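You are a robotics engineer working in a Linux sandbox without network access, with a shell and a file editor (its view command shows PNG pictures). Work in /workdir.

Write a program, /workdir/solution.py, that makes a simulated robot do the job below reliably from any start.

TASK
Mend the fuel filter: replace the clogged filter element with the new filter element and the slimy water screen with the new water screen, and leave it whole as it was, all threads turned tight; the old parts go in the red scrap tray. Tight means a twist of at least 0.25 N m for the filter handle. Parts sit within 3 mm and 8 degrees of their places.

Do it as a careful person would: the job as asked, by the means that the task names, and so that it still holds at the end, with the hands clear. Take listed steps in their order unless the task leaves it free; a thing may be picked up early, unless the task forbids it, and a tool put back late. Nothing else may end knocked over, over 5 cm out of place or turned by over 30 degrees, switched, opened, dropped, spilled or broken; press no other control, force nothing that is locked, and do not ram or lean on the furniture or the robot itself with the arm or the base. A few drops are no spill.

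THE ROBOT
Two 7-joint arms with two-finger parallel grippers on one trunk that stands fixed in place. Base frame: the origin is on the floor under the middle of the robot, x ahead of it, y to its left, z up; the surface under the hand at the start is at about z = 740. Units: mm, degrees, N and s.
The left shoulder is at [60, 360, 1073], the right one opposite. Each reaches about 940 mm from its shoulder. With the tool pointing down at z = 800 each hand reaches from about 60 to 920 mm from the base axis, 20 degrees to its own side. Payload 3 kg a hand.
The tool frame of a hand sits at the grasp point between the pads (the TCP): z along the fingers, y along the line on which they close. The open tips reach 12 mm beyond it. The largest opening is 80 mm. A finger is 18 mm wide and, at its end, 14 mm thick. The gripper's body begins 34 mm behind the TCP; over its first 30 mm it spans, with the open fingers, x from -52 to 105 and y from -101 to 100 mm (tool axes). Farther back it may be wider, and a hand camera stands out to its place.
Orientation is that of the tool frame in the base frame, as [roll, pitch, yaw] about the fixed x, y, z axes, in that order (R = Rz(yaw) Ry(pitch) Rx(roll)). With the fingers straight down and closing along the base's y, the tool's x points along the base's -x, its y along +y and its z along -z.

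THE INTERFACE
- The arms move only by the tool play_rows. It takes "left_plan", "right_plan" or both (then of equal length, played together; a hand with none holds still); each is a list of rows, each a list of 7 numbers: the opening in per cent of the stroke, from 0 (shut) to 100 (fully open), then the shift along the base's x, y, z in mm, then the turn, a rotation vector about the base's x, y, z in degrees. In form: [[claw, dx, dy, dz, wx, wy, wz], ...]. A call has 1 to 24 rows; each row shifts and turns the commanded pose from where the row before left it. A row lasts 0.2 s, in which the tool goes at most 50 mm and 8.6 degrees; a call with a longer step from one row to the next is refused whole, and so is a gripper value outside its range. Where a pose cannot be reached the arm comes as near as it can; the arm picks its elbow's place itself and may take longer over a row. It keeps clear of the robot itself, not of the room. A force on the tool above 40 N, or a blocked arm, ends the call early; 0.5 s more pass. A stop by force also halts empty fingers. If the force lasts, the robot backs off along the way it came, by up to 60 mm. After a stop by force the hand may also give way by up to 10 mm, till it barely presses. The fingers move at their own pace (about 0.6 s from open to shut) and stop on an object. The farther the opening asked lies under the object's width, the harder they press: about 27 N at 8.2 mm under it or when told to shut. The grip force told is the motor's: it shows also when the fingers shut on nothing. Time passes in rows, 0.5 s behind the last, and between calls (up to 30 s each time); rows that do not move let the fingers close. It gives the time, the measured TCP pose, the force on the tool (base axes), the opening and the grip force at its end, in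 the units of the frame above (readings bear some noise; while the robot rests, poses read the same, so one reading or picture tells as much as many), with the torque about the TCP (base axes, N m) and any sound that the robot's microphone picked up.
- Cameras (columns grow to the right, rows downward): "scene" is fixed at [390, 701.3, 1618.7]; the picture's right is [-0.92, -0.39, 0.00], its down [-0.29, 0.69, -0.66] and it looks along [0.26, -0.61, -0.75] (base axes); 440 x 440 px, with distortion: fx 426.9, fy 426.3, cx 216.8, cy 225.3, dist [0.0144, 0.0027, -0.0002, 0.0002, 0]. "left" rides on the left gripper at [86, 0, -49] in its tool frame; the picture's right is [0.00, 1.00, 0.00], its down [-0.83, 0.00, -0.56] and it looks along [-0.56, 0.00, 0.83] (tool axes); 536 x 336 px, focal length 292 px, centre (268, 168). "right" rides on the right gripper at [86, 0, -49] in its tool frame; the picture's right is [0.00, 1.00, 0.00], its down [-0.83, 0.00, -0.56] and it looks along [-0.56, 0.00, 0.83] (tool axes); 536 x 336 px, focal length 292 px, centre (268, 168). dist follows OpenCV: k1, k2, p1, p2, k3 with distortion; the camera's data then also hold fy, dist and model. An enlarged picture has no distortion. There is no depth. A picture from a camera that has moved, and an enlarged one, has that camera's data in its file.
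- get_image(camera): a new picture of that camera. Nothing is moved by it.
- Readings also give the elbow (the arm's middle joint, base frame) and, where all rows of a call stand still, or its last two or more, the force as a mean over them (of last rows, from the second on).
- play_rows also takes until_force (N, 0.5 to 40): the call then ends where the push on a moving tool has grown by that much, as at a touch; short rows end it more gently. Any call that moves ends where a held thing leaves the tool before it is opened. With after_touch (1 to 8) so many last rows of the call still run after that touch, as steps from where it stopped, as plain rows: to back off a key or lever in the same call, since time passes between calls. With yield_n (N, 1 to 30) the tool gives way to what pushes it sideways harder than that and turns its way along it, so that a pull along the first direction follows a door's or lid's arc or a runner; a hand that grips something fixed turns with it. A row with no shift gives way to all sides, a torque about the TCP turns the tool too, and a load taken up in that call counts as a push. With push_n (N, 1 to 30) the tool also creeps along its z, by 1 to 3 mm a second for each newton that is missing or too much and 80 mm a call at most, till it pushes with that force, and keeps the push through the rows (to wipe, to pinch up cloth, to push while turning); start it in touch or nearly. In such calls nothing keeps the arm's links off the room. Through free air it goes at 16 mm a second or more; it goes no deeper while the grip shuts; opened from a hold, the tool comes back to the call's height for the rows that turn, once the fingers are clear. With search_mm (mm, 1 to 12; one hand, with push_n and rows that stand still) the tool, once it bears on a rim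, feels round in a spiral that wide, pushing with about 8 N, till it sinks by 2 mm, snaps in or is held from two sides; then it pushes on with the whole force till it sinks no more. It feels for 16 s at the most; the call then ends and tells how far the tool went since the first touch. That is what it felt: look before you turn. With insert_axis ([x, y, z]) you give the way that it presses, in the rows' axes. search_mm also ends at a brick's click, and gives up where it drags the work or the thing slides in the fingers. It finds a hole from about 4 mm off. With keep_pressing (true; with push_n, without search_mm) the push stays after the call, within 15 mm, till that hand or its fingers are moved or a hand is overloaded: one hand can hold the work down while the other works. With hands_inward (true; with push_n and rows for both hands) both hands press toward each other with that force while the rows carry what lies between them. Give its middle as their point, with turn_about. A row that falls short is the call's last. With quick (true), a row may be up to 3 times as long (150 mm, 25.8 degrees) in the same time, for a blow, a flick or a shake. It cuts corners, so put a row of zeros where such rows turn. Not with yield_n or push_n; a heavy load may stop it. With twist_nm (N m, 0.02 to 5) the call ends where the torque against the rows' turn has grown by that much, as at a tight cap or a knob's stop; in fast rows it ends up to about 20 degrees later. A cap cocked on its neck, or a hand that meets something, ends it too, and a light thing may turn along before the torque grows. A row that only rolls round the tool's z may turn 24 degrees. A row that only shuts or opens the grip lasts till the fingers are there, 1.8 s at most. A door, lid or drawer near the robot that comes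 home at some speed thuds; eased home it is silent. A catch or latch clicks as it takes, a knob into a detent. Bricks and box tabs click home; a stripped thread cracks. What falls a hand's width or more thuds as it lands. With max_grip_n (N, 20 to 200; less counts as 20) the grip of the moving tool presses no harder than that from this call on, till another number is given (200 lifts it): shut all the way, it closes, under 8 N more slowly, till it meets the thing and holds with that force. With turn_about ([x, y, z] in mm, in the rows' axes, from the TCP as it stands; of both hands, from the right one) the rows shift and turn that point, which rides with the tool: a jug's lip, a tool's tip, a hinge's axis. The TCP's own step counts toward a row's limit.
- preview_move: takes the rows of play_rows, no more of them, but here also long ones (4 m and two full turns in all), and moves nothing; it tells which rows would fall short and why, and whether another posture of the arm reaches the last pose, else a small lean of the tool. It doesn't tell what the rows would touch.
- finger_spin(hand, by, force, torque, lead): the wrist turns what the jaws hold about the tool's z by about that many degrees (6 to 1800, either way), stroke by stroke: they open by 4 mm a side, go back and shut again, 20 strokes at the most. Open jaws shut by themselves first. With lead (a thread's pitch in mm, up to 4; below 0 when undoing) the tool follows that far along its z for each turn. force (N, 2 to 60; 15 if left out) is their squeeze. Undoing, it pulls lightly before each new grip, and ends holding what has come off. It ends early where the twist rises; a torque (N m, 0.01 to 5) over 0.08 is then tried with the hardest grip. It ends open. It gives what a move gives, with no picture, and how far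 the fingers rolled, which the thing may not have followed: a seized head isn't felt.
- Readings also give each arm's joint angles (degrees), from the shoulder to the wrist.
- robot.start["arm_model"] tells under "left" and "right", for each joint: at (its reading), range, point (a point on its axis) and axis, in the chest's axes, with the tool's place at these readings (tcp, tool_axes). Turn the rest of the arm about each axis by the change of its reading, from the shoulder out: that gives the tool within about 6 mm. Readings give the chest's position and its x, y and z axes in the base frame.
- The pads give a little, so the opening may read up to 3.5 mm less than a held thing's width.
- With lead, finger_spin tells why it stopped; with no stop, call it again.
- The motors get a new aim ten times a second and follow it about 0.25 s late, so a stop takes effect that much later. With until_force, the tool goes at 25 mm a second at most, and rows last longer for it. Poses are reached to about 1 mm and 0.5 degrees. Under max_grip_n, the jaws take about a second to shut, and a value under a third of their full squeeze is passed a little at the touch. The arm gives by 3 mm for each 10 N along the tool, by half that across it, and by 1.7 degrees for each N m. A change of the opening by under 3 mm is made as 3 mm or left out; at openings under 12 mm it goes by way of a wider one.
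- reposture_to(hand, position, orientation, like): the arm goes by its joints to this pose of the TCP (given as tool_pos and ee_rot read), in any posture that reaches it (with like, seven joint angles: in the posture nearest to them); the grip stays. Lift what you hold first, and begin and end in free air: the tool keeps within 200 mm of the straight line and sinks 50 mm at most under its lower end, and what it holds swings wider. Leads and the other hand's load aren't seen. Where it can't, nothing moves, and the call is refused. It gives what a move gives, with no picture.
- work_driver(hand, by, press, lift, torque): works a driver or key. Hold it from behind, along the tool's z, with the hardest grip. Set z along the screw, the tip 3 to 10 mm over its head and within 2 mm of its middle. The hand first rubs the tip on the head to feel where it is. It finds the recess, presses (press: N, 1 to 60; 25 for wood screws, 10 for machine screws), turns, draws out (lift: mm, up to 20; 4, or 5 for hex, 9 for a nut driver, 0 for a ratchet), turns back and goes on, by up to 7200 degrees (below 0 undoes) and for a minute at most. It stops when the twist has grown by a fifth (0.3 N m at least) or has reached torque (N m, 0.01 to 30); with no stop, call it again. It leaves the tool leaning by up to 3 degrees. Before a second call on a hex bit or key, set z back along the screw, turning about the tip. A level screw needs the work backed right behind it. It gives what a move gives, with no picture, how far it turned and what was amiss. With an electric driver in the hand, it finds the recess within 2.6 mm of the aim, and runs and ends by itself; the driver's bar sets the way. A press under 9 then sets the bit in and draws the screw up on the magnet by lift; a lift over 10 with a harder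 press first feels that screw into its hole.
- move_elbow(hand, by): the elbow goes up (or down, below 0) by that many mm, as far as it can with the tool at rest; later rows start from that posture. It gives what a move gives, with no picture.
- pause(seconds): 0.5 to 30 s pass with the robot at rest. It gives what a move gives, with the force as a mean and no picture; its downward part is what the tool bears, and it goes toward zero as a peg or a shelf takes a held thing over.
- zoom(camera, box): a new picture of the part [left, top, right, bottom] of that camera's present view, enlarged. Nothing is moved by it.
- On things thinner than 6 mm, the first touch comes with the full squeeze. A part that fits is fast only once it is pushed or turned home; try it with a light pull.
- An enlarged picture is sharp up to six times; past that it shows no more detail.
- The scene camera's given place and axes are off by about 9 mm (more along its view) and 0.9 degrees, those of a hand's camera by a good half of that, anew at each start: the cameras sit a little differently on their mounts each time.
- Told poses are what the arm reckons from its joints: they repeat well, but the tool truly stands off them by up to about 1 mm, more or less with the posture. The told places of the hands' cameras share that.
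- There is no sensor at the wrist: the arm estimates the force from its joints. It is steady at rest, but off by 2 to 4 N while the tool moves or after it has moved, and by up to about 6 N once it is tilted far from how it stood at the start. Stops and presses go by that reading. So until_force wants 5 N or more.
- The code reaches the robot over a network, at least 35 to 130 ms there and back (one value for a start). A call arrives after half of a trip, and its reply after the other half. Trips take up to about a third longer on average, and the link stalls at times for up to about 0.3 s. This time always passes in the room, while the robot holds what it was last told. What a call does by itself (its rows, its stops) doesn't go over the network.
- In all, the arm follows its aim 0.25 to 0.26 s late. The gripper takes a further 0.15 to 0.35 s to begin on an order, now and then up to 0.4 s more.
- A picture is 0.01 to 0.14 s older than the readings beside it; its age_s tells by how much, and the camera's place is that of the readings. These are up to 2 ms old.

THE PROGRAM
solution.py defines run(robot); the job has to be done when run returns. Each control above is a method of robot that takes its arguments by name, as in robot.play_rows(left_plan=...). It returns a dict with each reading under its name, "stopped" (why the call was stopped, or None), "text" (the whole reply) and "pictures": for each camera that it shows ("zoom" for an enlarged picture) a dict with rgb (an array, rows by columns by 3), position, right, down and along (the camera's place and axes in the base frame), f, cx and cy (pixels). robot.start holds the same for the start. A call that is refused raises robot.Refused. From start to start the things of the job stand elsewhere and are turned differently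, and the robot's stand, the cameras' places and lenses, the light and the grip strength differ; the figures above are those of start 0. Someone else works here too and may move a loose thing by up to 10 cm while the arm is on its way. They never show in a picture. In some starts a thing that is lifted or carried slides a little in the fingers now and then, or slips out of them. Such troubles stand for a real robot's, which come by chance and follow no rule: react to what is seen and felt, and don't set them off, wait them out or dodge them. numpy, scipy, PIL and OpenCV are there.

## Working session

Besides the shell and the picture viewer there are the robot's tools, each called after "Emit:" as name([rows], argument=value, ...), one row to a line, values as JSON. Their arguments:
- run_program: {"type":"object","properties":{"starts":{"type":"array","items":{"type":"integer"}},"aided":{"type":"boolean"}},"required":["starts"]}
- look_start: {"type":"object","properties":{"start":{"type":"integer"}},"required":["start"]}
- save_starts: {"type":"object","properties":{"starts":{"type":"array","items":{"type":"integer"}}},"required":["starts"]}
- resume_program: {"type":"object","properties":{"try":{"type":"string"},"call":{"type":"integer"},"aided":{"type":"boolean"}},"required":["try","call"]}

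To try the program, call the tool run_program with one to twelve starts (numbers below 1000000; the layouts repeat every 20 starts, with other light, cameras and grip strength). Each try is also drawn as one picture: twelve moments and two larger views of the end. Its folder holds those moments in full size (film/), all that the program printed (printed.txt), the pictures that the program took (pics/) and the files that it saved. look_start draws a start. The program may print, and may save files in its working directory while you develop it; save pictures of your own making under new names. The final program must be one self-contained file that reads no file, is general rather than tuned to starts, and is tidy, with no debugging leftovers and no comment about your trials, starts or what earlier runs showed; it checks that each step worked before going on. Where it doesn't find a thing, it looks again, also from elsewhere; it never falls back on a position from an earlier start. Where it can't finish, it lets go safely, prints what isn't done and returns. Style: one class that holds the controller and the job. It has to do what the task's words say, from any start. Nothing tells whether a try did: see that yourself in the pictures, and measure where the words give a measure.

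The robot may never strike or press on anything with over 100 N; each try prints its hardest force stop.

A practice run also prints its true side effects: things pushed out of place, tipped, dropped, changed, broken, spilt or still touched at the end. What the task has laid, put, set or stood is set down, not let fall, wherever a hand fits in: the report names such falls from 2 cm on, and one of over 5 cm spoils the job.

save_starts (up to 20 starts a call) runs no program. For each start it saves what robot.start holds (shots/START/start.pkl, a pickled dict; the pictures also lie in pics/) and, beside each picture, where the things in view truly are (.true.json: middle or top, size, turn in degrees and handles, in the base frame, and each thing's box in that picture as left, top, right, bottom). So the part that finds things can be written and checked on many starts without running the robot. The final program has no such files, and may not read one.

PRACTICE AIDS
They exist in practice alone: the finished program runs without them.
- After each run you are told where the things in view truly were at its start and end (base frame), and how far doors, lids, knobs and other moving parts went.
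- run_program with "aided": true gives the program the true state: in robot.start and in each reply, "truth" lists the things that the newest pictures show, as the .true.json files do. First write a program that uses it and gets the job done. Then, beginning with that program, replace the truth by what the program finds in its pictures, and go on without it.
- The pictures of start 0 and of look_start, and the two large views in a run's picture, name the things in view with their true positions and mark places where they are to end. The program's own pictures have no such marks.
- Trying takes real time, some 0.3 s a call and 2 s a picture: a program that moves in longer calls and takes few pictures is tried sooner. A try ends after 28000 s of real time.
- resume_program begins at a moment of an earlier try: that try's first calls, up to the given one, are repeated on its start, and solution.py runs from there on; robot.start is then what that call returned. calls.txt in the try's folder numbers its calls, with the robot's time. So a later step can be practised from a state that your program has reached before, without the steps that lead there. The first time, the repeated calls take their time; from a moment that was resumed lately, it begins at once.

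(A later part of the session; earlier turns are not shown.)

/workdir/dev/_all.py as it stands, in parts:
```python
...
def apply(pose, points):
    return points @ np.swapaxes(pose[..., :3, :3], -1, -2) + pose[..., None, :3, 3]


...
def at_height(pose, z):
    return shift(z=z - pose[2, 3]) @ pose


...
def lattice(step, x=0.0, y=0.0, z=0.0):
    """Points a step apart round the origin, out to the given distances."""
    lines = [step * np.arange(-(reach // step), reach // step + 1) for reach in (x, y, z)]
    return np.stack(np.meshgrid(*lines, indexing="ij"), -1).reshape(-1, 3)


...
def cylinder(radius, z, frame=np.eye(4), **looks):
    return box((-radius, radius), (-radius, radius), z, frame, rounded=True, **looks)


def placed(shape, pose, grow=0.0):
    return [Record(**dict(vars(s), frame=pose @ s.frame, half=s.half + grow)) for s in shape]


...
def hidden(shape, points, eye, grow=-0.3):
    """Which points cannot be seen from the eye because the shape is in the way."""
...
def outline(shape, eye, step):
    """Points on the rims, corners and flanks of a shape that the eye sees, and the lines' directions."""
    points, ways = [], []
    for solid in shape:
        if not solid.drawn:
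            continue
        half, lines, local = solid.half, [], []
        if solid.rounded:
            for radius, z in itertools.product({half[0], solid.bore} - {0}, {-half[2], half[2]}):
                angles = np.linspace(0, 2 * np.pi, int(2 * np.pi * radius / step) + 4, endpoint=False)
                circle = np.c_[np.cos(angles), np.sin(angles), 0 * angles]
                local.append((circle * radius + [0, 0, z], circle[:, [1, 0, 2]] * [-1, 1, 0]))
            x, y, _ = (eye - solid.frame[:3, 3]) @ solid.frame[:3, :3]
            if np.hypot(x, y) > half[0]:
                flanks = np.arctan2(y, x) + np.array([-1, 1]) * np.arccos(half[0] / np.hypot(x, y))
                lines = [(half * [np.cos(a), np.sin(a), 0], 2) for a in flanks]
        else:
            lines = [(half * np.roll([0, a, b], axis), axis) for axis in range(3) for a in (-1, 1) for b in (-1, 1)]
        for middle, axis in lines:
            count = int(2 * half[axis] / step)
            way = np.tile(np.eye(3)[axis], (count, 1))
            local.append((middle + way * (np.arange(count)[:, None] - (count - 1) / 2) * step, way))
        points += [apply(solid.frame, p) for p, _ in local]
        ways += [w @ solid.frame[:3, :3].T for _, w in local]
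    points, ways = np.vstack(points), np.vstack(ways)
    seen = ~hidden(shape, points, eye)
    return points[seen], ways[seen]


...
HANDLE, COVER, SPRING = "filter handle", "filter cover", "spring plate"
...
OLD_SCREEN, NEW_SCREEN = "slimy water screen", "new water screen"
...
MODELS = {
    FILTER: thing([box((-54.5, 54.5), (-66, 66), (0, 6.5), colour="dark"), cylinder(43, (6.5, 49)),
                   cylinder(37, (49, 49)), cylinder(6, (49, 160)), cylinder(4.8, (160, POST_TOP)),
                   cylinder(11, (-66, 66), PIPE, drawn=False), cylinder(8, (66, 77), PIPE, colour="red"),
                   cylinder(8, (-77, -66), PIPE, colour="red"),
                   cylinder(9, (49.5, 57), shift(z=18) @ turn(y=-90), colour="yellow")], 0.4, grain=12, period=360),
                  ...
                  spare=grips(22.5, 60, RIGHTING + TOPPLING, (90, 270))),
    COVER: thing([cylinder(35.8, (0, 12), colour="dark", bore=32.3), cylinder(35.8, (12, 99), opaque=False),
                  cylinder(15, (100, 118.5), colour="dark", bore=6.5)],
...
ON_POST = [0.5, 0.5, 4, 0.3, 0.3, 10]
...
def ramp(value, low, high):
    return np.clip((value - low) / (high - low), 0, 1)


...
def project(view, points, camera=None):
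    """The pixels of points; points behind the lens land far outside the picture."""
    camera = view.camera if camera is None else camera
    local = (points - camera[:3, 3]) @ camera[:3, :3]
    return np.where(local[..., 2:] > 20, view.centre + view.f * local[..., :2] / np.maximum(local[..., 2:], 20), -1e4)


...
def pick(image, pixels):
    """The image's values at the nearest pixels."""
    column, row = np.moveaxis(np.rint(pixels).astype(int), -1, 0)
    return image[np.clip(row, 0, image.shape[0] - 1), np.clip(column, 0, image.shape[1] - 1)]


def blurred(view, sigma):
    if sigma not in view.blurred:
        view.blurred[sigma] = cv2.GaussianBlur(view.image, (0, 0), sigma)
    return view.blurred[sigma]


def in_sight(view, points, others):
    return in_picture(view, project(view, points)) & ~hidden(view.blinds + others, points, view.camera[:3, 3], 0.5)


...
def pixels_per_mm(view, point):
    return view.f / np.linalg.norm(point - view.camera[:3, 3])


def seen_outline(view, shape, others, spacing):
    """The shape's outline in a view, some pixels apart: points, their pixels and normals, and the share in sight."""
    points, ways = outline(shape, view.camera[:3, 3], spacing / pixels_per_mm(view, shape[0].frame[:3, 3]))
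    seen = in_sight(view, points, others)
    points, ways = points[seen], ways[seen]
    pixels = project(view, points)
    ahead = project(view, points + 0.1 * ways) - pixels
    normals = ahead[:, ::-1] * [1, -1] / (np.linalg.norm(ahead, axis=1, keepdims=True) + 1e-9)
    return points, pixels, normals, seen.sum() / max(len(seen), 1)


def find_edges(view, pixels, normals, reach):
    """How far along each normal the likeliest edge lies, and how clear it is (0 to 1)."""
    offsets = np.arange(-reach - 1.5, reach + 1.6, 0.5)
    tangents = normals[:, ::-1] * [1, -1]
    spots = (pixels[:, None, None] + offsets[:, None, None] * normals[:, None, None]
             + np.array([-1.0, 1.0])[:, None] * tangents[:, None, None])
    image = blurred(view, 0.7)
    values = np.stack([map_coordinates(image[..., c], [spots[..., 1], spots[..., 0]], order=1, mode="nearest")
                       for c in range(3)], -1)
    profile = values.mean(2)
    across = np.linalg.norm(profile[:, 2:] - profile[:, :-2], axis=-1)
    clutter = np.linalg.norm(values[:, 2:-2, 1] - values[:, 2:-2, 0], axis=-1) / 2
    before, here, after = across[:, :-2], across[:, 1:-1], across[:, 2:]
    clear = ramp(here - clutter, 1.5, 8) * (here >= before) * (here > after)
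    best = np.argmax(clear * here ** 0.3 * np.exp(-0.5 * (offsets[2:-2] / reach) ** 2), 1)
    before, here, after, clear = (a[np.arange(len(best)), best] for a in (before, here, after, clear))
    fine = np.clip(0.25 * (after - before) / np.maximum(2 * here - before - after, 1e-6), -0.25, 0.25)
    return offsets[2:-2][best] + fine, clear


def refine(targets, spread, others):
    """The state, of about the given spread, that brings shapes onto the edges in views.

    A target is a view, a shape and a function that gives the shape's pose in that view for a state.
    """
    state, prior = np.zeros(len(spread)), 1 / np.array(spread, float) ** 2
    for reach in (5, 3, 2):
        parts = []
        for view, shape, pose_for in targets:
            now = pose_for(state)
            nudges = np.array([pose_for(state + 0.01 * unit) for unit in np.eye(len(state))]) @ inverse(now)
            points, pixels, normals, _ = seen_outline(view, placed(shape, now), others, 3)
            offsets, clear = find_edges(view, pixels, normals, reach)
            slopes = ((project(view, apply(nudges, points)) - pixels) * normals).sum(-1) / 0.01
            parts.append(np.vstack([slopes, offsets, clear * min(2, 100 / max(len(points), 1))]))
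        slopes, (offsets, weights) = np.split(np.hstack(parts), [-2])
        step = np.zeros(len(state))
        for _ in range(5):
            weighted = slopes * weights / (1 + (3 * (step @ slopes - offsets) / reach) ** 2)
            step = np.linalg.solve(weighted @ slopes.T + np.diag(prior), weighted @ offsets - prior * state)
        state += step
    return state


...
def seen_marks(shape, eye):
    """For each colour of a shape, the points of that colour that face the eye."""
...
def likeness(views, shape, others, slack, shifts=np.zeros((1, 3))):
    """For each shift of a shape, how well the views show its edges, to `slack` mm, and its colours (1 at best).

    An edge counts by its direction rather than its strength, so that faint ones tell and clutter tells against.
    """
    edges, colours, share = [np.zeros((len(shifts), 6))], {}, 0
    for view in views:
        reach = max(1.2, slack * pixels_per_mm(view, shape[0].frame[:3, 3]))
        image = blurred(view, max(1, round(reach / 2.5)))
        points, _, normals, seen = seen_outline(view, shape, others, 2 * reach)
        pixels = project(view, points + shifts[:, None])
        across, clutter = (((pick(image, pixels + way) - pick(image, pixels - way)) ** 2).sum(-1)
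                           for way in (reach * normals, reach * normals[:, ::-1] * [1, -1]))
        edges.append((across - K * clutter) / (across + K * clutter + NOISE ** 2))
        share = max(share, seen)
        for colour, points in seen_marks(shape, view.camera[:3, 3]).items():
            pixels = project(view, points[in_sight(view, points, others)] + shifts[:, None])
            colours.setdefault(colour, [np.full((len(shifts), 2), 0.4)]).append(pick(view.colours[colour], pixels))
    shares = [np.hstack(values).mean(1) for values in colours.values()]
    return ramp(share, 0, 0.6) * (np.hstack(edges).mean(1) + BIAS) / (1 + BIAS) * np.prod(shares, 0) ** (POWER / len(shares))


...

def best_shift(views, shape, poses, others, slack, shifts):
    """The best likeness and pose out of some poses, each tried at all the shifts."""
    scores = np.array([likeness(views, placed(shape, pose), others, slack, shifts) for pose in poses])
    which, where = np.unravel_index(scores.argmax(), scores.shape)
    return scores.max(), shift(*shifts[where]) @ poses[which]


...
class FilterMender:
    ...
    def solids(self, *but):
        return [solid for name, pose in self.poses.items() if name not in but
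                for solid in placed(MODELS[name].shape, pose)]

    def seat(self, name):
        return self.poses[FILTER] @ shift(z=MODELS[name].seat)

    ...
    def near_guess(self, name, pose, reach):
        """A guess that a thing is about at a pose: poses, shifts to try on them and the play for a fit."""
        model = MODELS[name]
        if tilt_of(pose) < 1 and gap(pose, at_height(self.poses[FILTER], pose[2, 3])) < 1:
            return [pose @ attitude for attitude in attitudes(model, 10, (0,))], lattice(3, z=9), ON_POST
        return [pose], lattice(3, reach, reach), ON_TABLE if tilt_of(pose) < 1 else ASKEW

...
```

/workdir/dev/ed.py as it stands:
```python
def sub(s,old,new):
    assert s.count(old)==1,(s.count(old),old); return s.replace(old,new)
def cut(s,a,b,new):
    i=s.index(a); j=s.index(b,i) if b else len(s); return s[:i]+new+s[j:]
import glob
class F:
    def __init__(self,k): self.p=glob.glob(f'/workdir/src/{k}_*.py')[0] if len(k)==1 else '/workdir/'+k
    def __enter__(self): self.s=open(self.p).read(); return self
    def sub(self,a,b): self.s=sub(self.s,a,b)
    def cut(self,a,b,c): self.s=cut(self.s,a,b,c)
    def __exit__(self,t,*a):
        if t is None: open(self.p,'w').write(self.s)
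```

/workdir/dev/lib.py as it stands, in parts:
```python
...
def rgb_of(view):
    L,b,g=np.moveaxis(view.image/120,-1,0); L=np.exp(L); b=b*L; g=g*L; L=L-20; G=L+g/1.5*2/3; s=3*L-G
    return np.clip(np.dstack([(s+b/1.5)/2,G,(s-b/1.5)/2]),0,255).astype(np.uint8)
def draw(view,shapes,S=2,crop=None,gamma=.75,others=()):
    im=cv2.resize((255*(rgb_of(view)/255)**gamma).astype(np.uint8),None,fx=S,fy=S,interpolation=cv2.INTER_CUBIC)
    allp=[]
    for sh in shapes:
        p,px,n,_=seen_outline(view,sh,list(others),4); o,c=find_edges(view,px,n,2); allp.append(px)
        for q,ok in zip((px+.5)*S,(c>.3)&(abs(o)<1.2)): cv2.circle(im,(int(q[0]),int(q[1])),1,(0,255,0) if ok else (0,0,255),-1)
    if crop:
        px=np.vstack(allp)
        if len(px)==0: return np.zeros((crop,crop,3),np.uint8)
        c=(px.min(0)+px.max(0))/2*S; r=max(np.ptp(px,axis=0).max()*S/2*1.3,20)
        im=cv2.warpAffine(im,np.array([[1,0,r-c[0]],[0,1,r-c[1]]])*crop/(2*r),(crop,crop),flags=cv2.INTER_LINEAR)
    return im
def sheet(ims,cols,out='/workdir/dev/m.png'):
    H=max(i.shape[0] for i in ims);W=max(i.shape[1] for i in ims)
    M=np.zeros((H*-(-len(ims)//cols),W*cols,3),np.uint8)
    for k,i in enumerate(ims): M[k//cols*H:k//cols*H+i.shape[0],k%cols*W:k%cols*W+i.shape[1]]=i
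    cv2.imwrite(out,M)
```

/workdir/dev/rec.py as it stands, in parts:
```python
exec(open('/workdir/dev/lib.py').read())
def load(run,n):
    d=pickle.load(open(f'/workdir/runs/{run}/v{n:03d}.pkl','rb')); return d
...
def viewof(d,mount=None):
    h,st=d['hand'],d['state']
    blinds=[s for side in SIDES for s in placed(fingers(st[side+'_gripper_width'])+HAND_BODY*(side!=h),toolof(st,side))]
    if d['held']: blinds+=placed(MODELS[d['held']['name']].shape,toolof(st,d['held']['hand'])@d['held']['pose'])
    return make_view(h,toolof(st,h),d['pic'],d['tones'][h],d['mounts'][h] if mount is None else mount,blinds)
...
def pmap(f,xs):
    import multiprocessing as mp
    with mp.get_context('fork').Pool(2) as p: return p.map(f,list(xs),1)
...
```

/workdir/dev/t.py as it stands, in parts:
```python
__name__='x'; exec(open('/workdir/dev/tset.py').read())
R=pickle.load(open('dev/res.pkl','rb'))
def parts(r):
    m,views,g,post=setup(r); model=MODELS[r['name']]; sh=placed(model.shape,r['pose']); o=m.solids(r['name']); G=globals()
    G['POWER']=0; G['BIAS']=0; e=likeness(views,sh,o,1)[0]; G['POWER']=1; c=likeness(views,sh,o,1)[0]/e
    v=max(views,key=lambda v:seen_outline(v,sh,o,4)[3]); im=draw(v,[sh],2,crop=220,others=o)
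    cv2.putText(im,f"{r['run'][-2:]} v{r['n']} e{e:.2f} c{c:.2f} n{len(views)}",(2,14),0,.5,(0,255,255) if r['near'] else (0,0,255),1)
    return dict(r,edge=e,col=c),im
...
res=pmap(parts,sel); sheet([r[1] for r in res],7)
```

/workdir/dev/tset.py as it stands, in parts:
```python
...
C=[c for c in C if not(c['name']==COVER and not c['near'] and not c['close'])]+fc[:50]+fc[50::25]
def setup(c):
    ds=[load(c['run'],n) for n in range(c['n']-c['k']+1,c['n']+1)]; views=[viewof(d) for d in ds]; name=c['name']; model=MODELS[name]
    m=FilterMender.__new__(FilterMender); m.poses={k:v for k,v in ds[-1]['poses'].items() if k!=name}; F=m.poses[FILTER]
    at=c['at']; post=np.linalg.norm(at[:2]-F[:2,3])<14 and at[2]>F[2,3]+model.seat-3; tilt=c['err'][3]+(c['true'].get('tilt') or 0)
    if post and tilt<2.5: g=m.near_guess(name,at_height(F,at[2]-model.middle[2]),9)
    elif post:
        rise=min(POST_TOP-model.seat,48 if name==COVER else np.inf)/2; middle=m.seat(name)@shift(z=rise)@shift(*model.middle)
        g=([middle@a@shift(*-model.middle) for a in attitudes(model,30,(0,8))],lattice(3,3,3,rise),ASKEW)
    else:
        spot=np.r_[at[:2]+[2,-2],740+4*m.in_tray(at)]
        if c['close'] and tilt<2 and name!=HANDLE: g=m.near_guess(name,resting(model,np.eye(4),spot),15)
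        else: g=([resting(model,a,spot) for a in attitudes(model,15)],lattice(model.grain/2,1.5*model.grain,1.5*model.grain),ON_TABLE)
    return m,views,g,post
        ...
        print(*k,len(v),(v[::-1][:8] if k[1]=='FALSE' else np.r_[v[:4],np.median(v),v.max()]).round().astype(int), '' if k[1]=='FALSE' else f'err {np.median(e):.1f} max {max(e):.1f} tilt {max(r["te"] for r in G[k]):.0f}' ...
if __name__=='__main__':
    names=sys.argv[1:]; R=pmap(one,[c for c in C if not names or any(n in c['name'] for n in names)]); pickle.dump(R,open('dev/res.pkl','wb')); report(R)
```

View /workdir/dev/m.png

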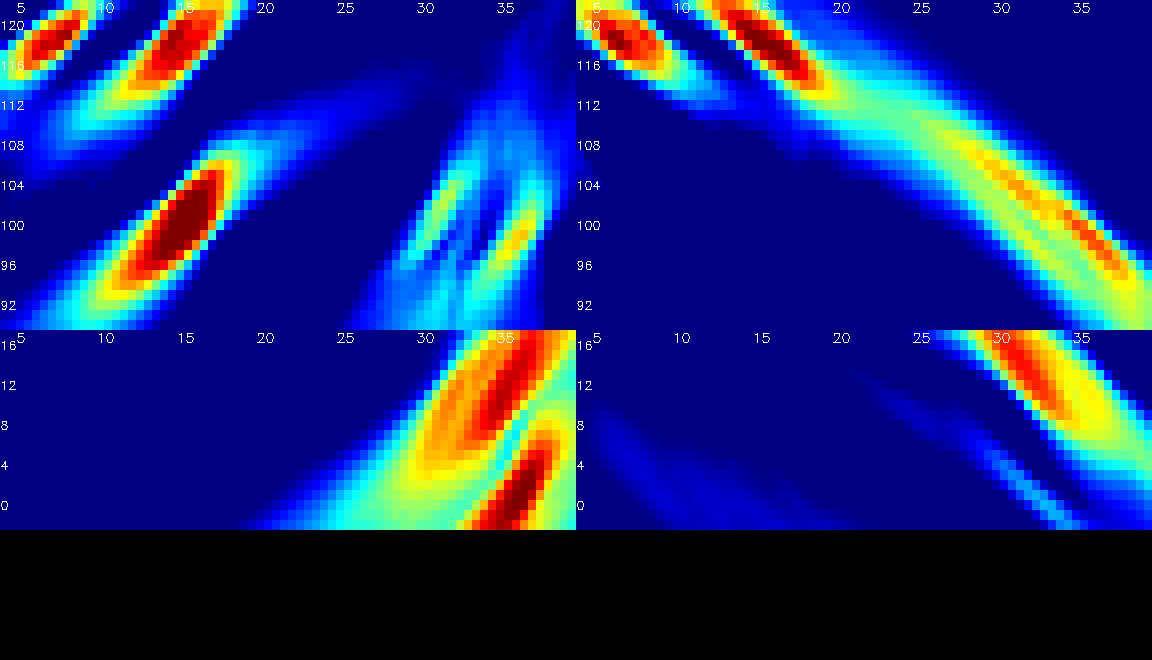

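```bash
cd /workdir && export OMP_NUM_THREADS=1 OPENBLAS_NUM_THREADS=1 && sed -i "s/^if __name__=='__main__':/if sys.argv[0].endswith('tset.py'):/" dev/tset.py && sed -i "s/^__name__='x'; //" dev/t.py && rm dev/m.png && python dev/t.py
```

```text
(no output)
```

View /workdir/dev/m.png

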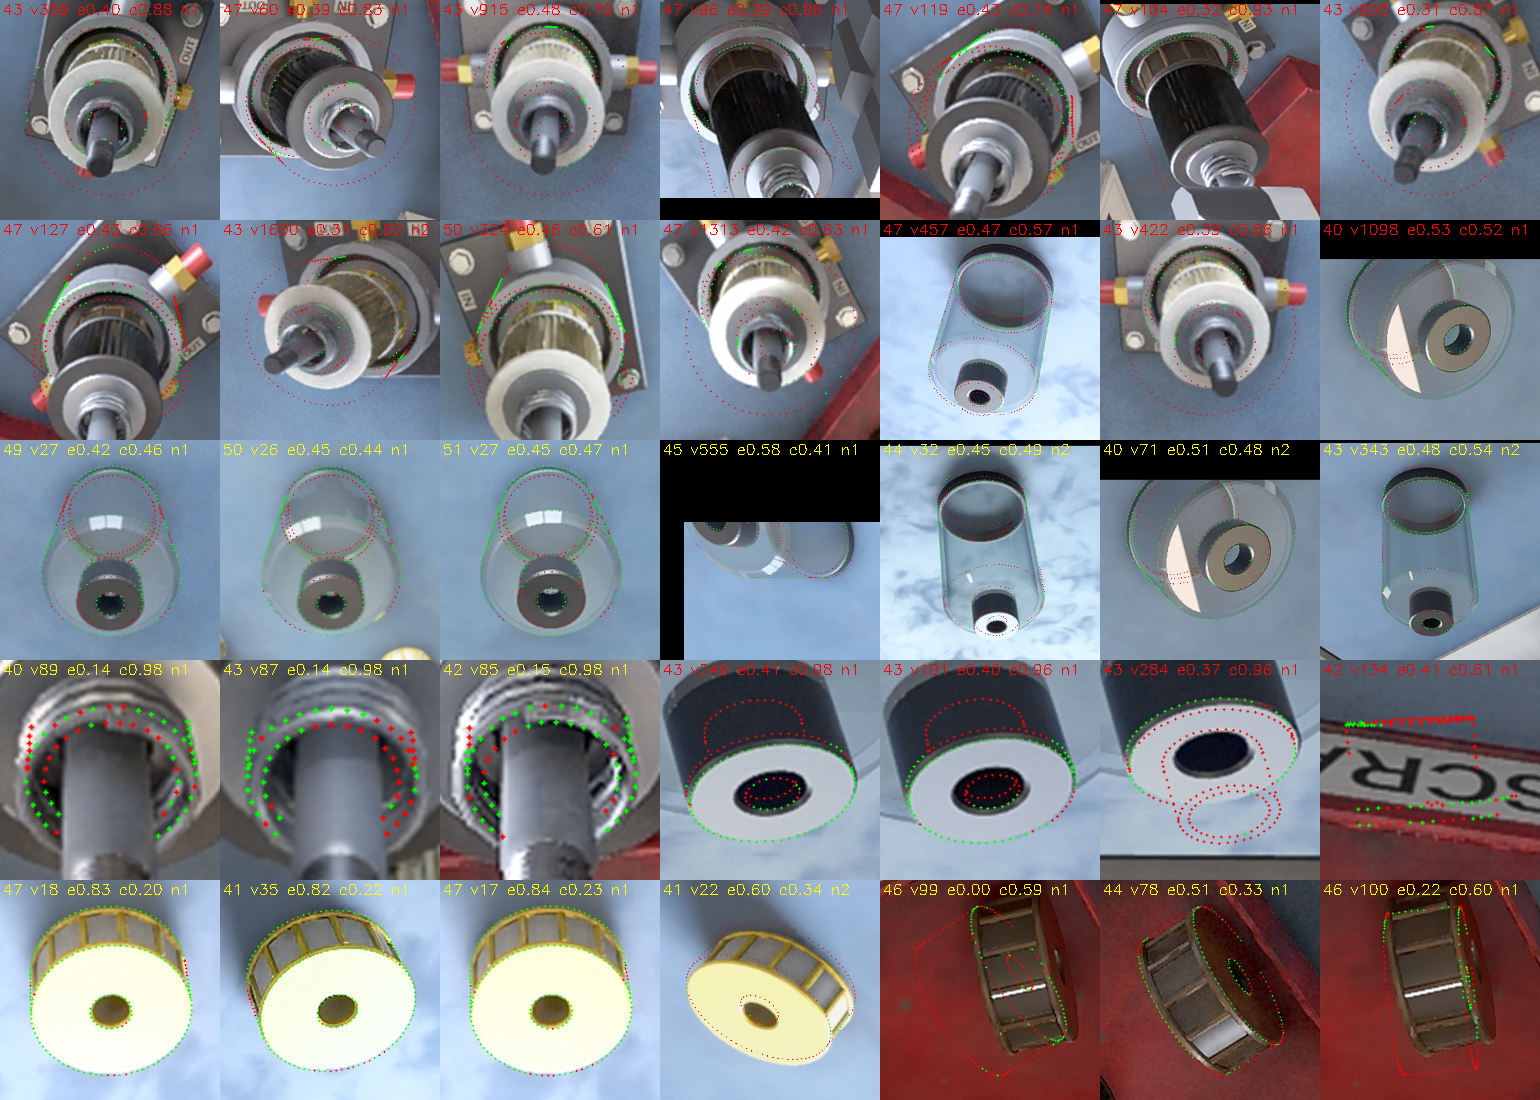

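```bash
cd /workdir && export OMP_NUM_THREADS=1 OPENBLAS_NUM_THREADS=1 && python - <<'E'
exec(open('dev/ed.py').read())
with F('b') as f:
    f.sub('''[cylinder(35.8, (0, 12), colour="dark", bore=32.3), cylinder(35.8, (12, 99), opaque=False),''','''[cylinder(36, (0, 12), colour="dark", bore=32.3), cylinder(35.6, (11, 99), opaque=False),''')
with F('a') as f:
    f.sub('''    """Points on the rims, corners and flanks of a shape that the eye sees, and the lines' directions."""
    points, ways = [], []
    for solid in shape:''','''    """Points on the rims, corners and flanks of a shape that the eye sees, their lines' directions and solids."""
    points, ways, owners = [], [], []
    for index, solid in enumerate(shape):''')
    f.sub('''    points, ways = np.vstack(points), np.vstack(ways)
    seen = ~hidden(shape, points, eye)
    return points[seen], ways[seen]''','''        owners += [index] * sum(len(p) for p, _ in local)
    points, ways = np.vstack(points), np.vstack(ways)
    seen = ~hidden(shape, points, eye)
    return points[seen], ways[seen], np.array(owners)[seen]''')
with F('c') as f:
    f.cut('def seen_outline','def find_edges','''def seen_outline(view, shape, others, spacing):
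    """The points of a shape's outline that a view shows, some pixels apart, and the share of it that they make up."""
    points, ways, owners = outline(shape, view.camera[:3, 3], spacing / pixels_per_mm(view, shape[0].frame[:3, 3]))
    seen = in_sight(view, points, others)
    pixels = project(view, points[seen])
    ahead = project(view, points[seen] + 0.1 * ways[seen]) - pixels
    normals = ahead[:, ::-1] * [1, -1] / (np.linalg.norm(ahead, axis=1, keepdims=True) + 1e-9)
    return Record(points=points[seen], pixels=pixels, normals=normals, owners=owners[seen],
                  share=seen.sum() / max(len(seen), 1))


''')
    f.sub('''            points, pixels, normals, _ = seen_outline(view, placed(shape, now), others, 3)
            offsets, clear = find_edges(view, pixels, normals, reach)
            slopes = ((project(view, apply(nudges, points)) - pixels) * normals).sum(-1) / 0.01
            parts.append(np.vstack([slopes, offsets, clear * min(2, 100 / max(len(points), 1))]))''','''            line = seen_outline(view, placed(shape, now), others, 3)
            offsets, clear = find_edges(view, line.pixels, line.normals, reach)
            slopes = ((project(view, apply(nudges, line.points)) - line.pixels) * line.normals).sum(-1) / 0.01
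            parts.append(np.vstack([slopes, offsets, clear * min(2, 100 / max(len(offsets), 1))]))''')
    f.cut('    edges, colours, share = [','def best_shift','''    edges, counts, colours, share = np.zeros((len(shifts), len(shape))), np.zeros(len(shape)), {}, 0
    for view in views:
        reach = max(1.2, slack * pixels_per_mm(view, shape[0].frame[:3, 3]))
        image = blurred(view, max(1, round(reach / 2.5)))
        line = seen_outline(view, shape, others, 2 * reach)
        pixels = project(view, line.points + shifts[:, None])
        across, clutter = (((pick(image, pixels + way) - pick(image, pixels - way)) ** 2).sum(-1)
                           for way in (reach * line.normals, reach * line.normals[:, ::-1] * [1, -1]))
        owned = np.eye(len(shape))[line.owners]
        edges += (across - K * clutter) / (across + K * clutter + NOISE ** 2) @ owned
        counts, share = counts + owned.sum(0), max(share, line.share)
        for colour, points in seen_marks(shape, view.camera[:3, 3]).items():
            pixels = project(view, points[in_sight(view, points, others)] + shifts[:, None])
            colours.setdefault(colour, [np.full((len(shifts), 2), 0.4)]).append(pick(view.colours[colour], pixels))
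    shown = np.average(np.log(np.maximum(edges / (counts + 1), 0) + BIAS), 1, np.sqrt(counts) + 1e-9)
    tints = np.mean([np.log(np.hstack(values).mean(1)) for values in colours.values()], 0)
    return ramp(share, 0, 0.6) * np.exp(shown + POWER * tints)


K, NOISE, BIAS, POWER = 2, 5, 0.05, 0.5


''')
with F('e') as f:
    f.sub('''lattice(3, z=9), ON_POST''','''lattice(3, z=3) + [0, 0, 3], ON_POST''')
with F('dev/lib.py') as f:
    f.sub("p,px,n,_=seen_outline(view,sh,list(others),4);","l=seen_outline(view,sh,list(others),4); px,n=l.pixels,l.normals;")
with F('dev/tset.py') as f:
    f.sub("at_height(F,at[2]-model.middle[2]),9)","m.seat(name),9)")
    f.sub("def setup(c):","for c in C:\n    if c['name']==COVER and np.linalg.norm(c['err'][:2])<60 and c['at'][2]<810: c['near']=True\ndef setup(c):")
E
time python dev/tset.py
```

```text
filter cover FALSE  99 [83 77 76 76 74 70 70 50] 
filter cover true close 15 [17 65 68 70 74 93] err 1.3 max 39.9 tilt 90
filter cover true close post 12 [ 78  81  86  87  93 107] err 1.3 max 2.2 tilt 0
filter cover true far 50 [ 66  66  74  79 103 124] err 2.3 max 40.1 tilt 90
ilter handle true close 12 [ 95  96  96  98  99 103] err 1.0 max 2.0 tilt 0
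ilter handle true close post 16 [ 82  87  88  90  95 101] err 2.0 max 2.6 tilt 0
lter element FALSE  10 [17 14 13 13 13 11  9  9] 
lter element true close 24 [ 87  87  88  89 109 139] err 1.3 max 2.3 tilt 0
lter element true close post 24 [ 73  83  98 101 111 123] err 1.5 max 3.5 tilt 1
lter element true far 14 [ 88  89 104 115 130 138] err 2.5 max 6.2 tilt 0
spring plate FALSE  9 [79 57 54 51 45 17 10 10] 
spring plate true close 15 [ 92  93 102 102 109 123] err 1.1 max 1.9 tilt 0
spring plate true close post 13 [ 73  91  93  94 102 132] err 1.3 max 2.0 tilt 0
spring plate true far 3 [100 109 109 109 109] err 2.0 max 2.1 tilt 0
water screen FALSE  24 [53 41 35 31 31 30 30 29] 
water screen true close 29 [123 124 124 124 140 161] err 1.2 max 3.0 tilt 0
water screen true close lying 2 [102 108 105 108] err 1.3 max 1.8 tilt 0
water screen true close post 24 [102 122 122 129 138 153] err 1.6 max 3.5 tilt 0
water screen true far 21 [ 69  73  74  76 116 142] err 2.0 max 4.5 tilt 0
water screen true far lying 6 [11 16 50 53 52 62] err 2.4 max 27.8 tilt 0
real	3m55.906s
user	7m29.644s
sys	0m10.838s
```

```bash
cd /workdir && export OMP_NUM_THREADS=1 OPENBLAS_NUM_THREADS=1 && cat > dev/t.py <<'E'
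exec(open('/workdir/dev/tset.py').read())
R=pickle.load(open('dev/res.pkl','rb'))
def parts(r):
    m,views,g,post=setup(r); model=MODELS[r['name']]; sh=placed(model.shape,r['pose']); o=m.solids(r['name']); G=globals()
    G['POWER']=0; e=likeness(views,sh,o,1)[0]; G['POWER']=1; c=likeness(views,sh,o,1)[0]/e
    v=max(views,key=lambda v:seen_outline(v,sh,o,4).share); im=draw(v,[sh],2,crop=220,others=o)
    cv2.putText(im,f"{r['run'][-2:]} v{r['n']} e{e:.2f} c{c:.2f} n{len(views)}",(2,14),0,.5,(0,255,255) if r['near'] else (0,0,255),1)
    return dict(r,edge=e,col=c),im
pickf=lambda nm,near,n,**k:sorted([r for r in R if r['name']==nm and r['near']==near and all(r[a]==b for a,b in k.items())],key=lambda r:r['s2']*(1 if near else -1))[:n]
sel=pickf(COVER,False,9)+pickf(COVER,True,2,close=True)+pickf(COVER,True,3,close=False)+pickf(SPRING,False,2)+pickf(OLD_SCREEN,False,1)+pickf(OLD_SCREEN,True,4)
res=pmap(parts,sel); sheet([r[1] for r in res],7)
E
python dev/t.py
```

```text
(no output)
```

View /workdir/dev/m.png

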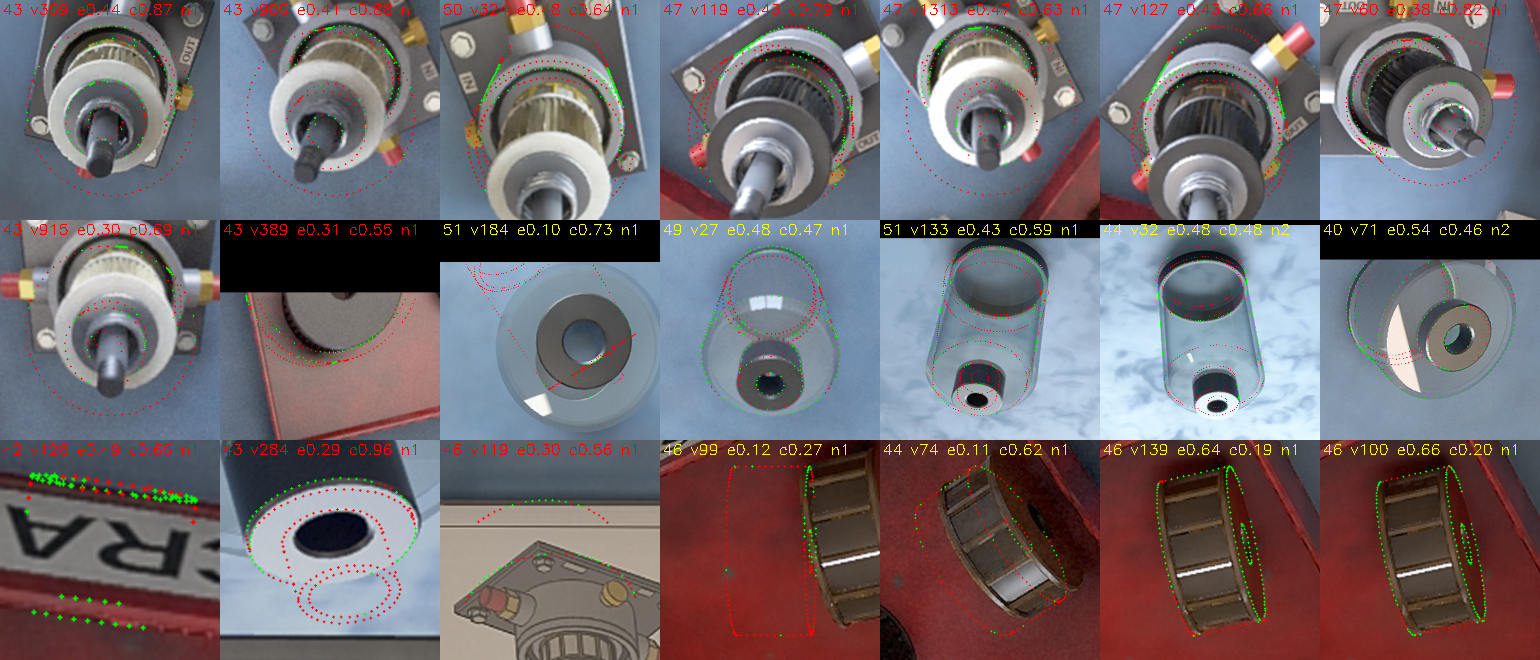

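```bash
cd /workdir && export OMP_NUM_THREADS=1 OPENBLAS_NUM_THREADS=1 && cat > dev/t.py <<'E'
exec(open('/workdir/dev/rec.py').read())
ims=[]
for s,n in [(46,139),(44,74),(43,29),(48,28),(50,28),(41,22)]:
    d=load(f'020_start{s}',n); v=viewof(d); c=v.colours
    ims+=[rgb_of(v),np.uint8(255*np.dstack([c['foreign'],c['dark'],c['red']])),np.uint8(255*np.dstack([c['steel'],c['yellow'],c['yellow']]))]
    if s in(46,44): print([ (rgb_of(v)[y,x][::-1].tolist()) for x,y in ((255,190),(262,150),(290,170),(150,200))],d['tones'][d['hand']]*100)
sheet([cv2.resize(i,None,fx=.7,fy=.7,interpolation=cv2.INTER_AREA) for i in ims],3)
E
python dev/t.py
```

```text
[[115, 27, 24], [78, 22, 20], [73, 57, 46], [15, 13, 12]] [ 31.7 -15.8 469.6]
[[100, 30, 31], [43, 35, 31], [40, 35, 28], [9, 2, 1]] [ 37.8 -18.7 492.3]
```

View /workdir/dev/m.png

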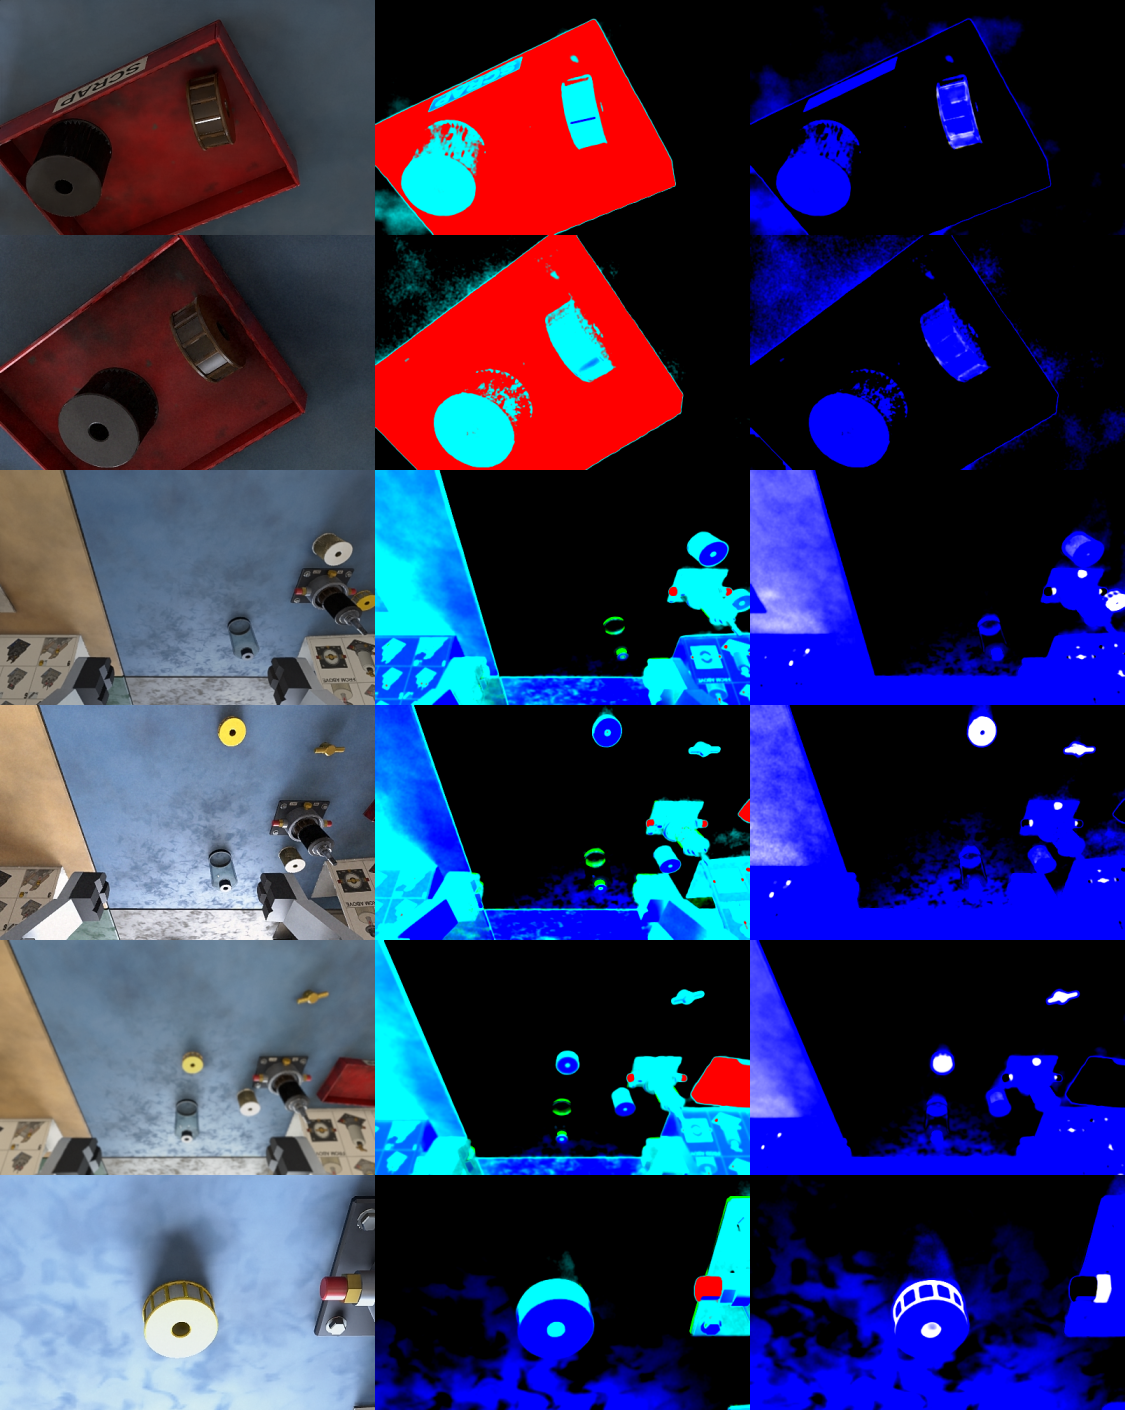

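```bash
cd /workdir && grep -v 'rec .*cover' runs/020_start43/log.txt | sed 's/RuntimeError: //; s/filter //' | cut -c1-210 | awk '/plan spring/{f=1} f' | head -60
```

```text
[224] t=373 plan spring plate -> table cpu=1.6 ('right', 0, 0, [8.0, -35.0, 1.0, 140.0, 1.0, 75.0, -171.0], array([ 710., -180.,  760.]))
  rec v87 spring plate n=1 s=1.25 at [640.5  59.3 869.5] err [ 0.5 -0.7 -1.5  0.2]
  post shift [ 0.3 -0.6]
  pinch spring plate 25.0 32.2 [0.0, 4.0, -0.5]
  held v88 spring plate ok=True scores [59. 80. 80. 92. 91. 74. 81. 75. 72. 62.] change [0. 0. 0. 0. 0. 0.] err [ 1.2  0.5 -1.  -0.7]
   [236] t=390 right z=[710.4, -179.7, 792.1] F=[-0.5, 0.8, 0.9] Tz=0.01 w=25.0 {'until_force': 7} stopped in row 9 (right hand): the force on the tool changed by as muc 
MISHAP something is in the way of the spring plate [237]
  held v89 spring plate ok=True scores [59. 95. 79. 89. 89. 81. 80. 71. 52. 72.] change [0. 0. 0. 0. 0. 0.] err [ 1.7  0.1 -1.4  0. ]
   [240] t=394 right z=[710.4, -180.0, 793.0] F=[-1.6, 2.4, -0.1] Tz=0.16 w=25.0 {'until_force': 7} stopped in row 8 (right hand): the force on the tool changed by as muc 
   [242] t=396 right z=[710.1, -179.7, 793.3] F=[0.4, 2.1, 2.7] Tz=0.1 w=25.0 {'until_force': 8} stopped in row 6 (right hand): the force on the tool changed by as muc 
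  rec v98 spring plate n=2 s=0.09 at [639.3  60.8 863.7] err [-68.7 240.8 114.7   0.1]
  rec v100 spring plate n=2 s=0.17 at [637.1  63.4 875.8] err [-70.9 243.4 126.8  11.2]
  rec v101 spring plate n=1 s=1.00 at [924.5 -94.4 749. ] err [216.5  85.6  -0.  180. ]
[260] t=426 plan clogged element -> scrap tray cpu=1.5 ('left', 50, -60, [-38.0, -45.0, 39.0, 138.0, 77.0, 71.0, 94.0], array([524.3, 237.3, 790. ]))
  rec v102 clogged element n=1 s=0.95 at [639.   59.4 831.4] err [-1.  -0.6 -2.6  0.4]
  post shift [-1.  -0.8]
  pinch clogged element 55.4 31.7 [3.5, 1.7, -0.3]
  held v103 clogged element ok=True scores [106.  70.  71.  80.  82. 124. 110.  59.  43.  32.] change [0. 0. 0. 0. 0. 0.] err [-0.1 -0.3  0.3  0.2]
  rec v104 scrap tray n=2 s=0.67 at [513.8 291.7 757.5] err [ 0.8 -0.3  0.5  0. ]
   [275] t=447 left z=[524.8, 237.8, 790.6] F=[1.6, -1.2, 1.3] Tz=-0.11 w=55.4 {'until_force': 7} stopped in row 19 (left hand): the force on the tool changed by as muc 
  release clogged element [524.8 237.8 790.6] [1.6, -1.2, 1.3]
  rec v105 clogged element n=1 s=0.69 at [523.6 237.4 772. ] err [-1.4 -0.6 -0.   0. ]
[290] t=470 plan slimy water screen -> scrap tray cpu=0.5 ('left', 25, -120, [7.0, -34.0, -1.0, 135.0, 64.0, 108.0, 71.0], array([506.2, 316.2, 765. ]))
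  rec v113 slimy water screen n=1 s=1.57 at [639.3  60.  792.5] err [-0.7 -0.  -1.5  0.1]
  post shift [-1.2 -0.2]
  pinch slimy water screen 52.8 30.8 [1.5, 0.5, -1.6]
  held v114 slimy water screen ok=False scores [ 65.  87.  59. 108. 108.  93.  66.  54.  55.  52.] change [-3.8  1.2 -2.3  0.  -6.7  0. ] err [-0.8  1.  -0.9  0.6]
  held v115 slimy water screen ok=True scores [109. 108.  84.  87.  74. 111. 100.  64.  51.  47.] change [0. 0. 0. 0. 0. 0.] err [-1.   0.9 -0.2 -0.8]
  rec v116 scrap tray n=2 s=0.81 at [511.2 289.9 757.5] err [-1.8 -2.1  0.5  0. ]
   [309] t=495 left z=[506.3, 313.5, 764.6] F=[1.4, -2.1, -0.8] Tz=-0.13 w=52.5 {'until_force': 7} stopped in row 20 (left hand): the force on the tool changed by as muc 
  release slimy water screen [506.3 313.5 764.6] [1.4, -2.1, -0.8]
  rec v117 slimy water screen n=1 s=0.91 at [506.7 315.3 755.9] err [-1.3 -0.7 -0.1  0. ]
[325] t=520 plan new water screen -> post cpu=0.3 ('left', 50, -120, [7.0, -35.0, 1.0, 136.0, 46.0, 100.0, 67.0], array([640.2,  59.9, 803.2]))
  rec v126 new water screen n=1 s=1.55 at [680.5 193.  751.9] err [-0.5 -0.  -0.1  0. ]
  pinch new water screen 52.5 31.9 [-0.7, 0.4, -1.1]
  held v127 new water screen ok=True scores [153.  94. 115. 130. 143. 153. 142. 114.  71.  64.] change [0. 0. 0. 0. 0. 0.] err [ 0.3  0.5 -1.2 -0.9]
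  post shift [-0.8 -0.3]
   [344] t=544 left z=[640.7, 61.5, 893.2] F=[0.7, 2.5, -2.1] Tz=-0.08 w=52.5 {'until_force': 7} stopped in row 3 (left hand): the force on the tool changed by as much 
   [345] t=552 left z=[640.7, 61.5, 886.6] F=[0.5, 0.6, 0.3] Tz=-0.12 w=52.5 {'push_n': 8, 'search_mm': 7, 'insert_axis': [0, 0, -1]} stopped in row 3 (left hand): it sank and bears again, or is held from 
   [346] t=553 left z=[640.8, 61.6, 885.7] F=[1.7, 0.2, -3.6] Tz=-0.28 w=52.5 {'until_force': 7} stopped in row 3 (left hand): the force on the tool changed by as much 
   [347] t=560 left z=[640.7, 61.7, 878.0] F=[-0.6, 0.7, 0.0] Tz=-0.07 w=52.5 {'push_n': 8, 'search_mm': 7, 'insert_axis': [0, 0, -1]} stopped in row 3 (left hand): it sank and bears again, or is held from 
   [348] t=561 left z=[640.9, 61.5, 876.5] F=[0.7, -0.6, -3.3] Tz=-0.05 w=52.5 {'until_force': 7} stopped in row 3 (left hand): the force on the tool changed by as much 
   [349] t=565 left z=[640.7, 61.5, 862.8] F=[1.1, -0.4, -1.6] Tz=-0.26 w=52.5 {'push_n': 8, 'search_mm': 7, 'insert_axis': [0, 0, -1]} stopped in row 3 (left hand): it sank and bears again, or is held from 
MISHAP the new water screen does not go down the post [352]
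  held v128 new water screen ok=True scores [148. 116. 136. 148. 160. 153. 137.  81.  90.  54.] change [0. 0. 0. 0. 0. 0.] err [-0.8 -0.8 -1.6 -6.7]
   [357] t=578 left z=[480.2, 500.2, 763.2] F=[0.1, 0.1, -1.2] Tz=-0.15 w=52.5 {'until_force': 7} stopped in row 20 (left hand): the force on the tool changed by as muc 
  release new water screen [480.2 500.2 763.2] [0.1, 0.1, -1.2]
  rec v129 new water screen n=1 s=1.38 at [480.  501.1 751.9] err [-1.   0.1 -0.1  0. ]
[373] t=606 plan new water screen -> post cpu=0.4 ('left', 50, -120, [8.0, -35.0, -0.0, 136.0, 46.0, 99.0, 67.0], array([640.2,  59.9, 803.2]))
  rec v138 new water screen n=1 s=1.36 at [480.5 501.1 751.9] err [-0.5  0.1 -0.1  0. ]
  pinch new water screen 52.5 31.7 [1.0, 1.4, -1.7]
  held v139 new water screen ok=True scores [151.  61. 105. 129. 146. 156. 134. 118.  74.  81.] change [0. 0. 0. 0. 0. 0.] err [-0.2  0.2 -0.6  0.2]
  post shift [-0.8 -0.5]
   [391] t=632 left z=[640.8, 61.5, 893.0] F=[1.3, 2.5, -2.0] Tz=-0.19 w=52.5 {'until_force': 7} stopped in row 3 (left hand): the force on the tool changed by as much 
   [392] t=638 left z=[640.7, 61.6, 889.9] F=[-0.3, 1.5, -1.7] Tz=-0.22 w=52.5 {'push_n': 8, 'search_mm': 7, 'insert_axis': [0, 0, -1]} stopped in row 3 (left hand): it sank and bears again, or is held from 
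   [393] t=639 left z=[640.6, 61.7, 889.0] F=[0.6, -0.1, -4.0] Tz=-0.14 w=52.5 {'until_force': 7} stopped in row 3 (left hand): the force on the tool changed by as much 
   [394] t=642 left z=[640.7, 61.4, 878.7] F=[0.1, 0.0, -1.1] Tz=-0.01 w=52.5 {'push_n': 8, 'search_mm': 7, 'insert_axis': [0, 0, -1]} stopped in row 3 (left hand): it sank and bears again, or is held from 
   [395] t=646 left z=[640.6, 61.7, 843.6] F=[1.1, 0.5, -2.3] Tz=-0.09 w=52.5 {'until_force': 7} stopped in row 17 (left hand): the force on the tool changed by as muc 
   [396] t=651 left z=[640.7, 61.7, 835.3] F=[0.5, -1.2, -0.5] Tz=-0.08 w=52.5 {'push_n': 8, 'search_mm': 7, 'insert_axis': [0, 0, -1]} stopped in row 3 (left hand): it sank and bears again, or is held from 
MISHAP the new water screen does not go down the post [399]
```

```bash
cd /workdir && for s in 40 41 42 44 45 46 47 48 49 50 51; do echo "== $s"; python - $s <<'E'
import sys,re
on=False; out=''
for l in open(f'/workdir/runs/020_start{sys.argv[1]}/log.txt'):
    m=re.search(r'plan (.*?) -> (\S+).*?(\(\'\w+\', -?\d+, -?\d+)?,? ?(\[|None)',l)
    if ' plan ' in l:
        on='-> post' in l and 'None' not in l
        if on: out+='\n '+l.split(' plan ')[1].split(' ->')[0][-7:]+' '+l.split('(')[1].split(', [')[0].replace("'",'')+':'
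    elif on:
        m=re.search(r'z=\[.*?, .*?, (.*?)\] F=\[(.*?)\]',l)
        if m: out+=f" {'S' if 'push_n' in l else ''}{float(m[1]):.0f}"+('!' if '40 N' in l else '')
        if 'MISHAP' in l: out+=' MISHAP'; on=False
        if 'release' in l: out+=' rel '+l.split('[')[1].split(']')[0].split()[-1]; on=False
print(' | '.join(x for x in out.split('\n ') if x and not(x.startswith('r cover') and x.endswith('MISHAP'))))
E
done; grep -h -B3 -A3 '40 N\|above' runs/020_start45/log.txt | cut -c1-200 | head -20
```

```text
== 40
 screen left, 50, 0: 892 S865 863 S805 803 rel 803.2 | element right, 50, 4: 959 S880 rel 853. | g plate right, 0, -90: 883 rel 882.8
== 41
 screen right, 50, 58: 892 S887 885 S834 807 S805 rel 804.9 | element right, 50, 64: 960 S880 853 rel 852.7 | g plate left, 0, -165: 881 rel 881.3 | r cover right, 0, -90: 915 S900 900 rel 900.2 |  handle left, 0, 93: 925 rel 924.9
== 42
 screen right, 50, 66: 890 S840 826 S814 808 S804 rel 803.8 | element right, 50, 82: 852 rel 851.9 | g plate right, 0, -105: 872 MISHAP | g plate right, 0, -30: 918 MISHAP | g plate right, 0, -75: rel 882.5 | r cover right, 0, 98: 905 S899 rel 898.8 |  handle left, 0, 91: 930 S924 rel 924.1
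== 44
 screen right, 50, 60: 883 S822 804 rel 803.5 | element left, 50, 0: 852 rel 852.4 | g plate right, 0, 150: rel 881. | r cover right, 0, 135: 900 rel 899.9 |  handle left, 0, 94: rel 924.1
== 45
 screen right, 50, -30: 892 S812 805 rel 804.6 | element right, 50, 56: rel 853. | g plate right, 0, -45: 883 rel 882.6
== 46
 screen right, 50, -45: 861 S803 803 rel 803.2 | element right, 50, 52: 852 rel 852.5 | g plate right, 0, 45: rel 880.8 | r cover right, 0, -139: 900 rel 900.2 |  handle left, 0, 82: 926 rel 926.2
== 47
 screen right, 50, 88: 894 S884 804 rel 804.5 | element right, 50, 86: 852 rel 852.3 | g plate right, 0, 105: 882 rel 881.7
== 48
 screen left, 50, -2: 892 S885 884 S838 804 rel 804. | element right, 50, 98: 852 rel 852.2 | g plate right, 0, -105: rel 881.8
== 49
 screen right, 50, -30: 917 S836 888 S808 804 rel 804.5 | element right, 50, 37: 959 S879 rel 852.7 | g plate right, 0, -120: 881 rel 881.2 |  handle right, 0, -89: 931 S924 rel 924.4
== 50
 screen right, 50, -30: 877 S803 803 rel 802.8 | element right, 50, 86: 962 S882 853 rel 853. | g plate left, 0, 30: rel 881.3 |  handle left, 0, 106: 932 S924 rel 924.1
== 51
 screen right, 50, -17: MISHAP |  screen right, 50, 51: 892 S865 rel 804.2 | element right, 50, -15: rel 851.5 | g plate left, 0, 90: rel 881.9 | r cover right, 0, -92: 900 rel 900.1 |  handle left, 0, -105: rel 925.5
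```

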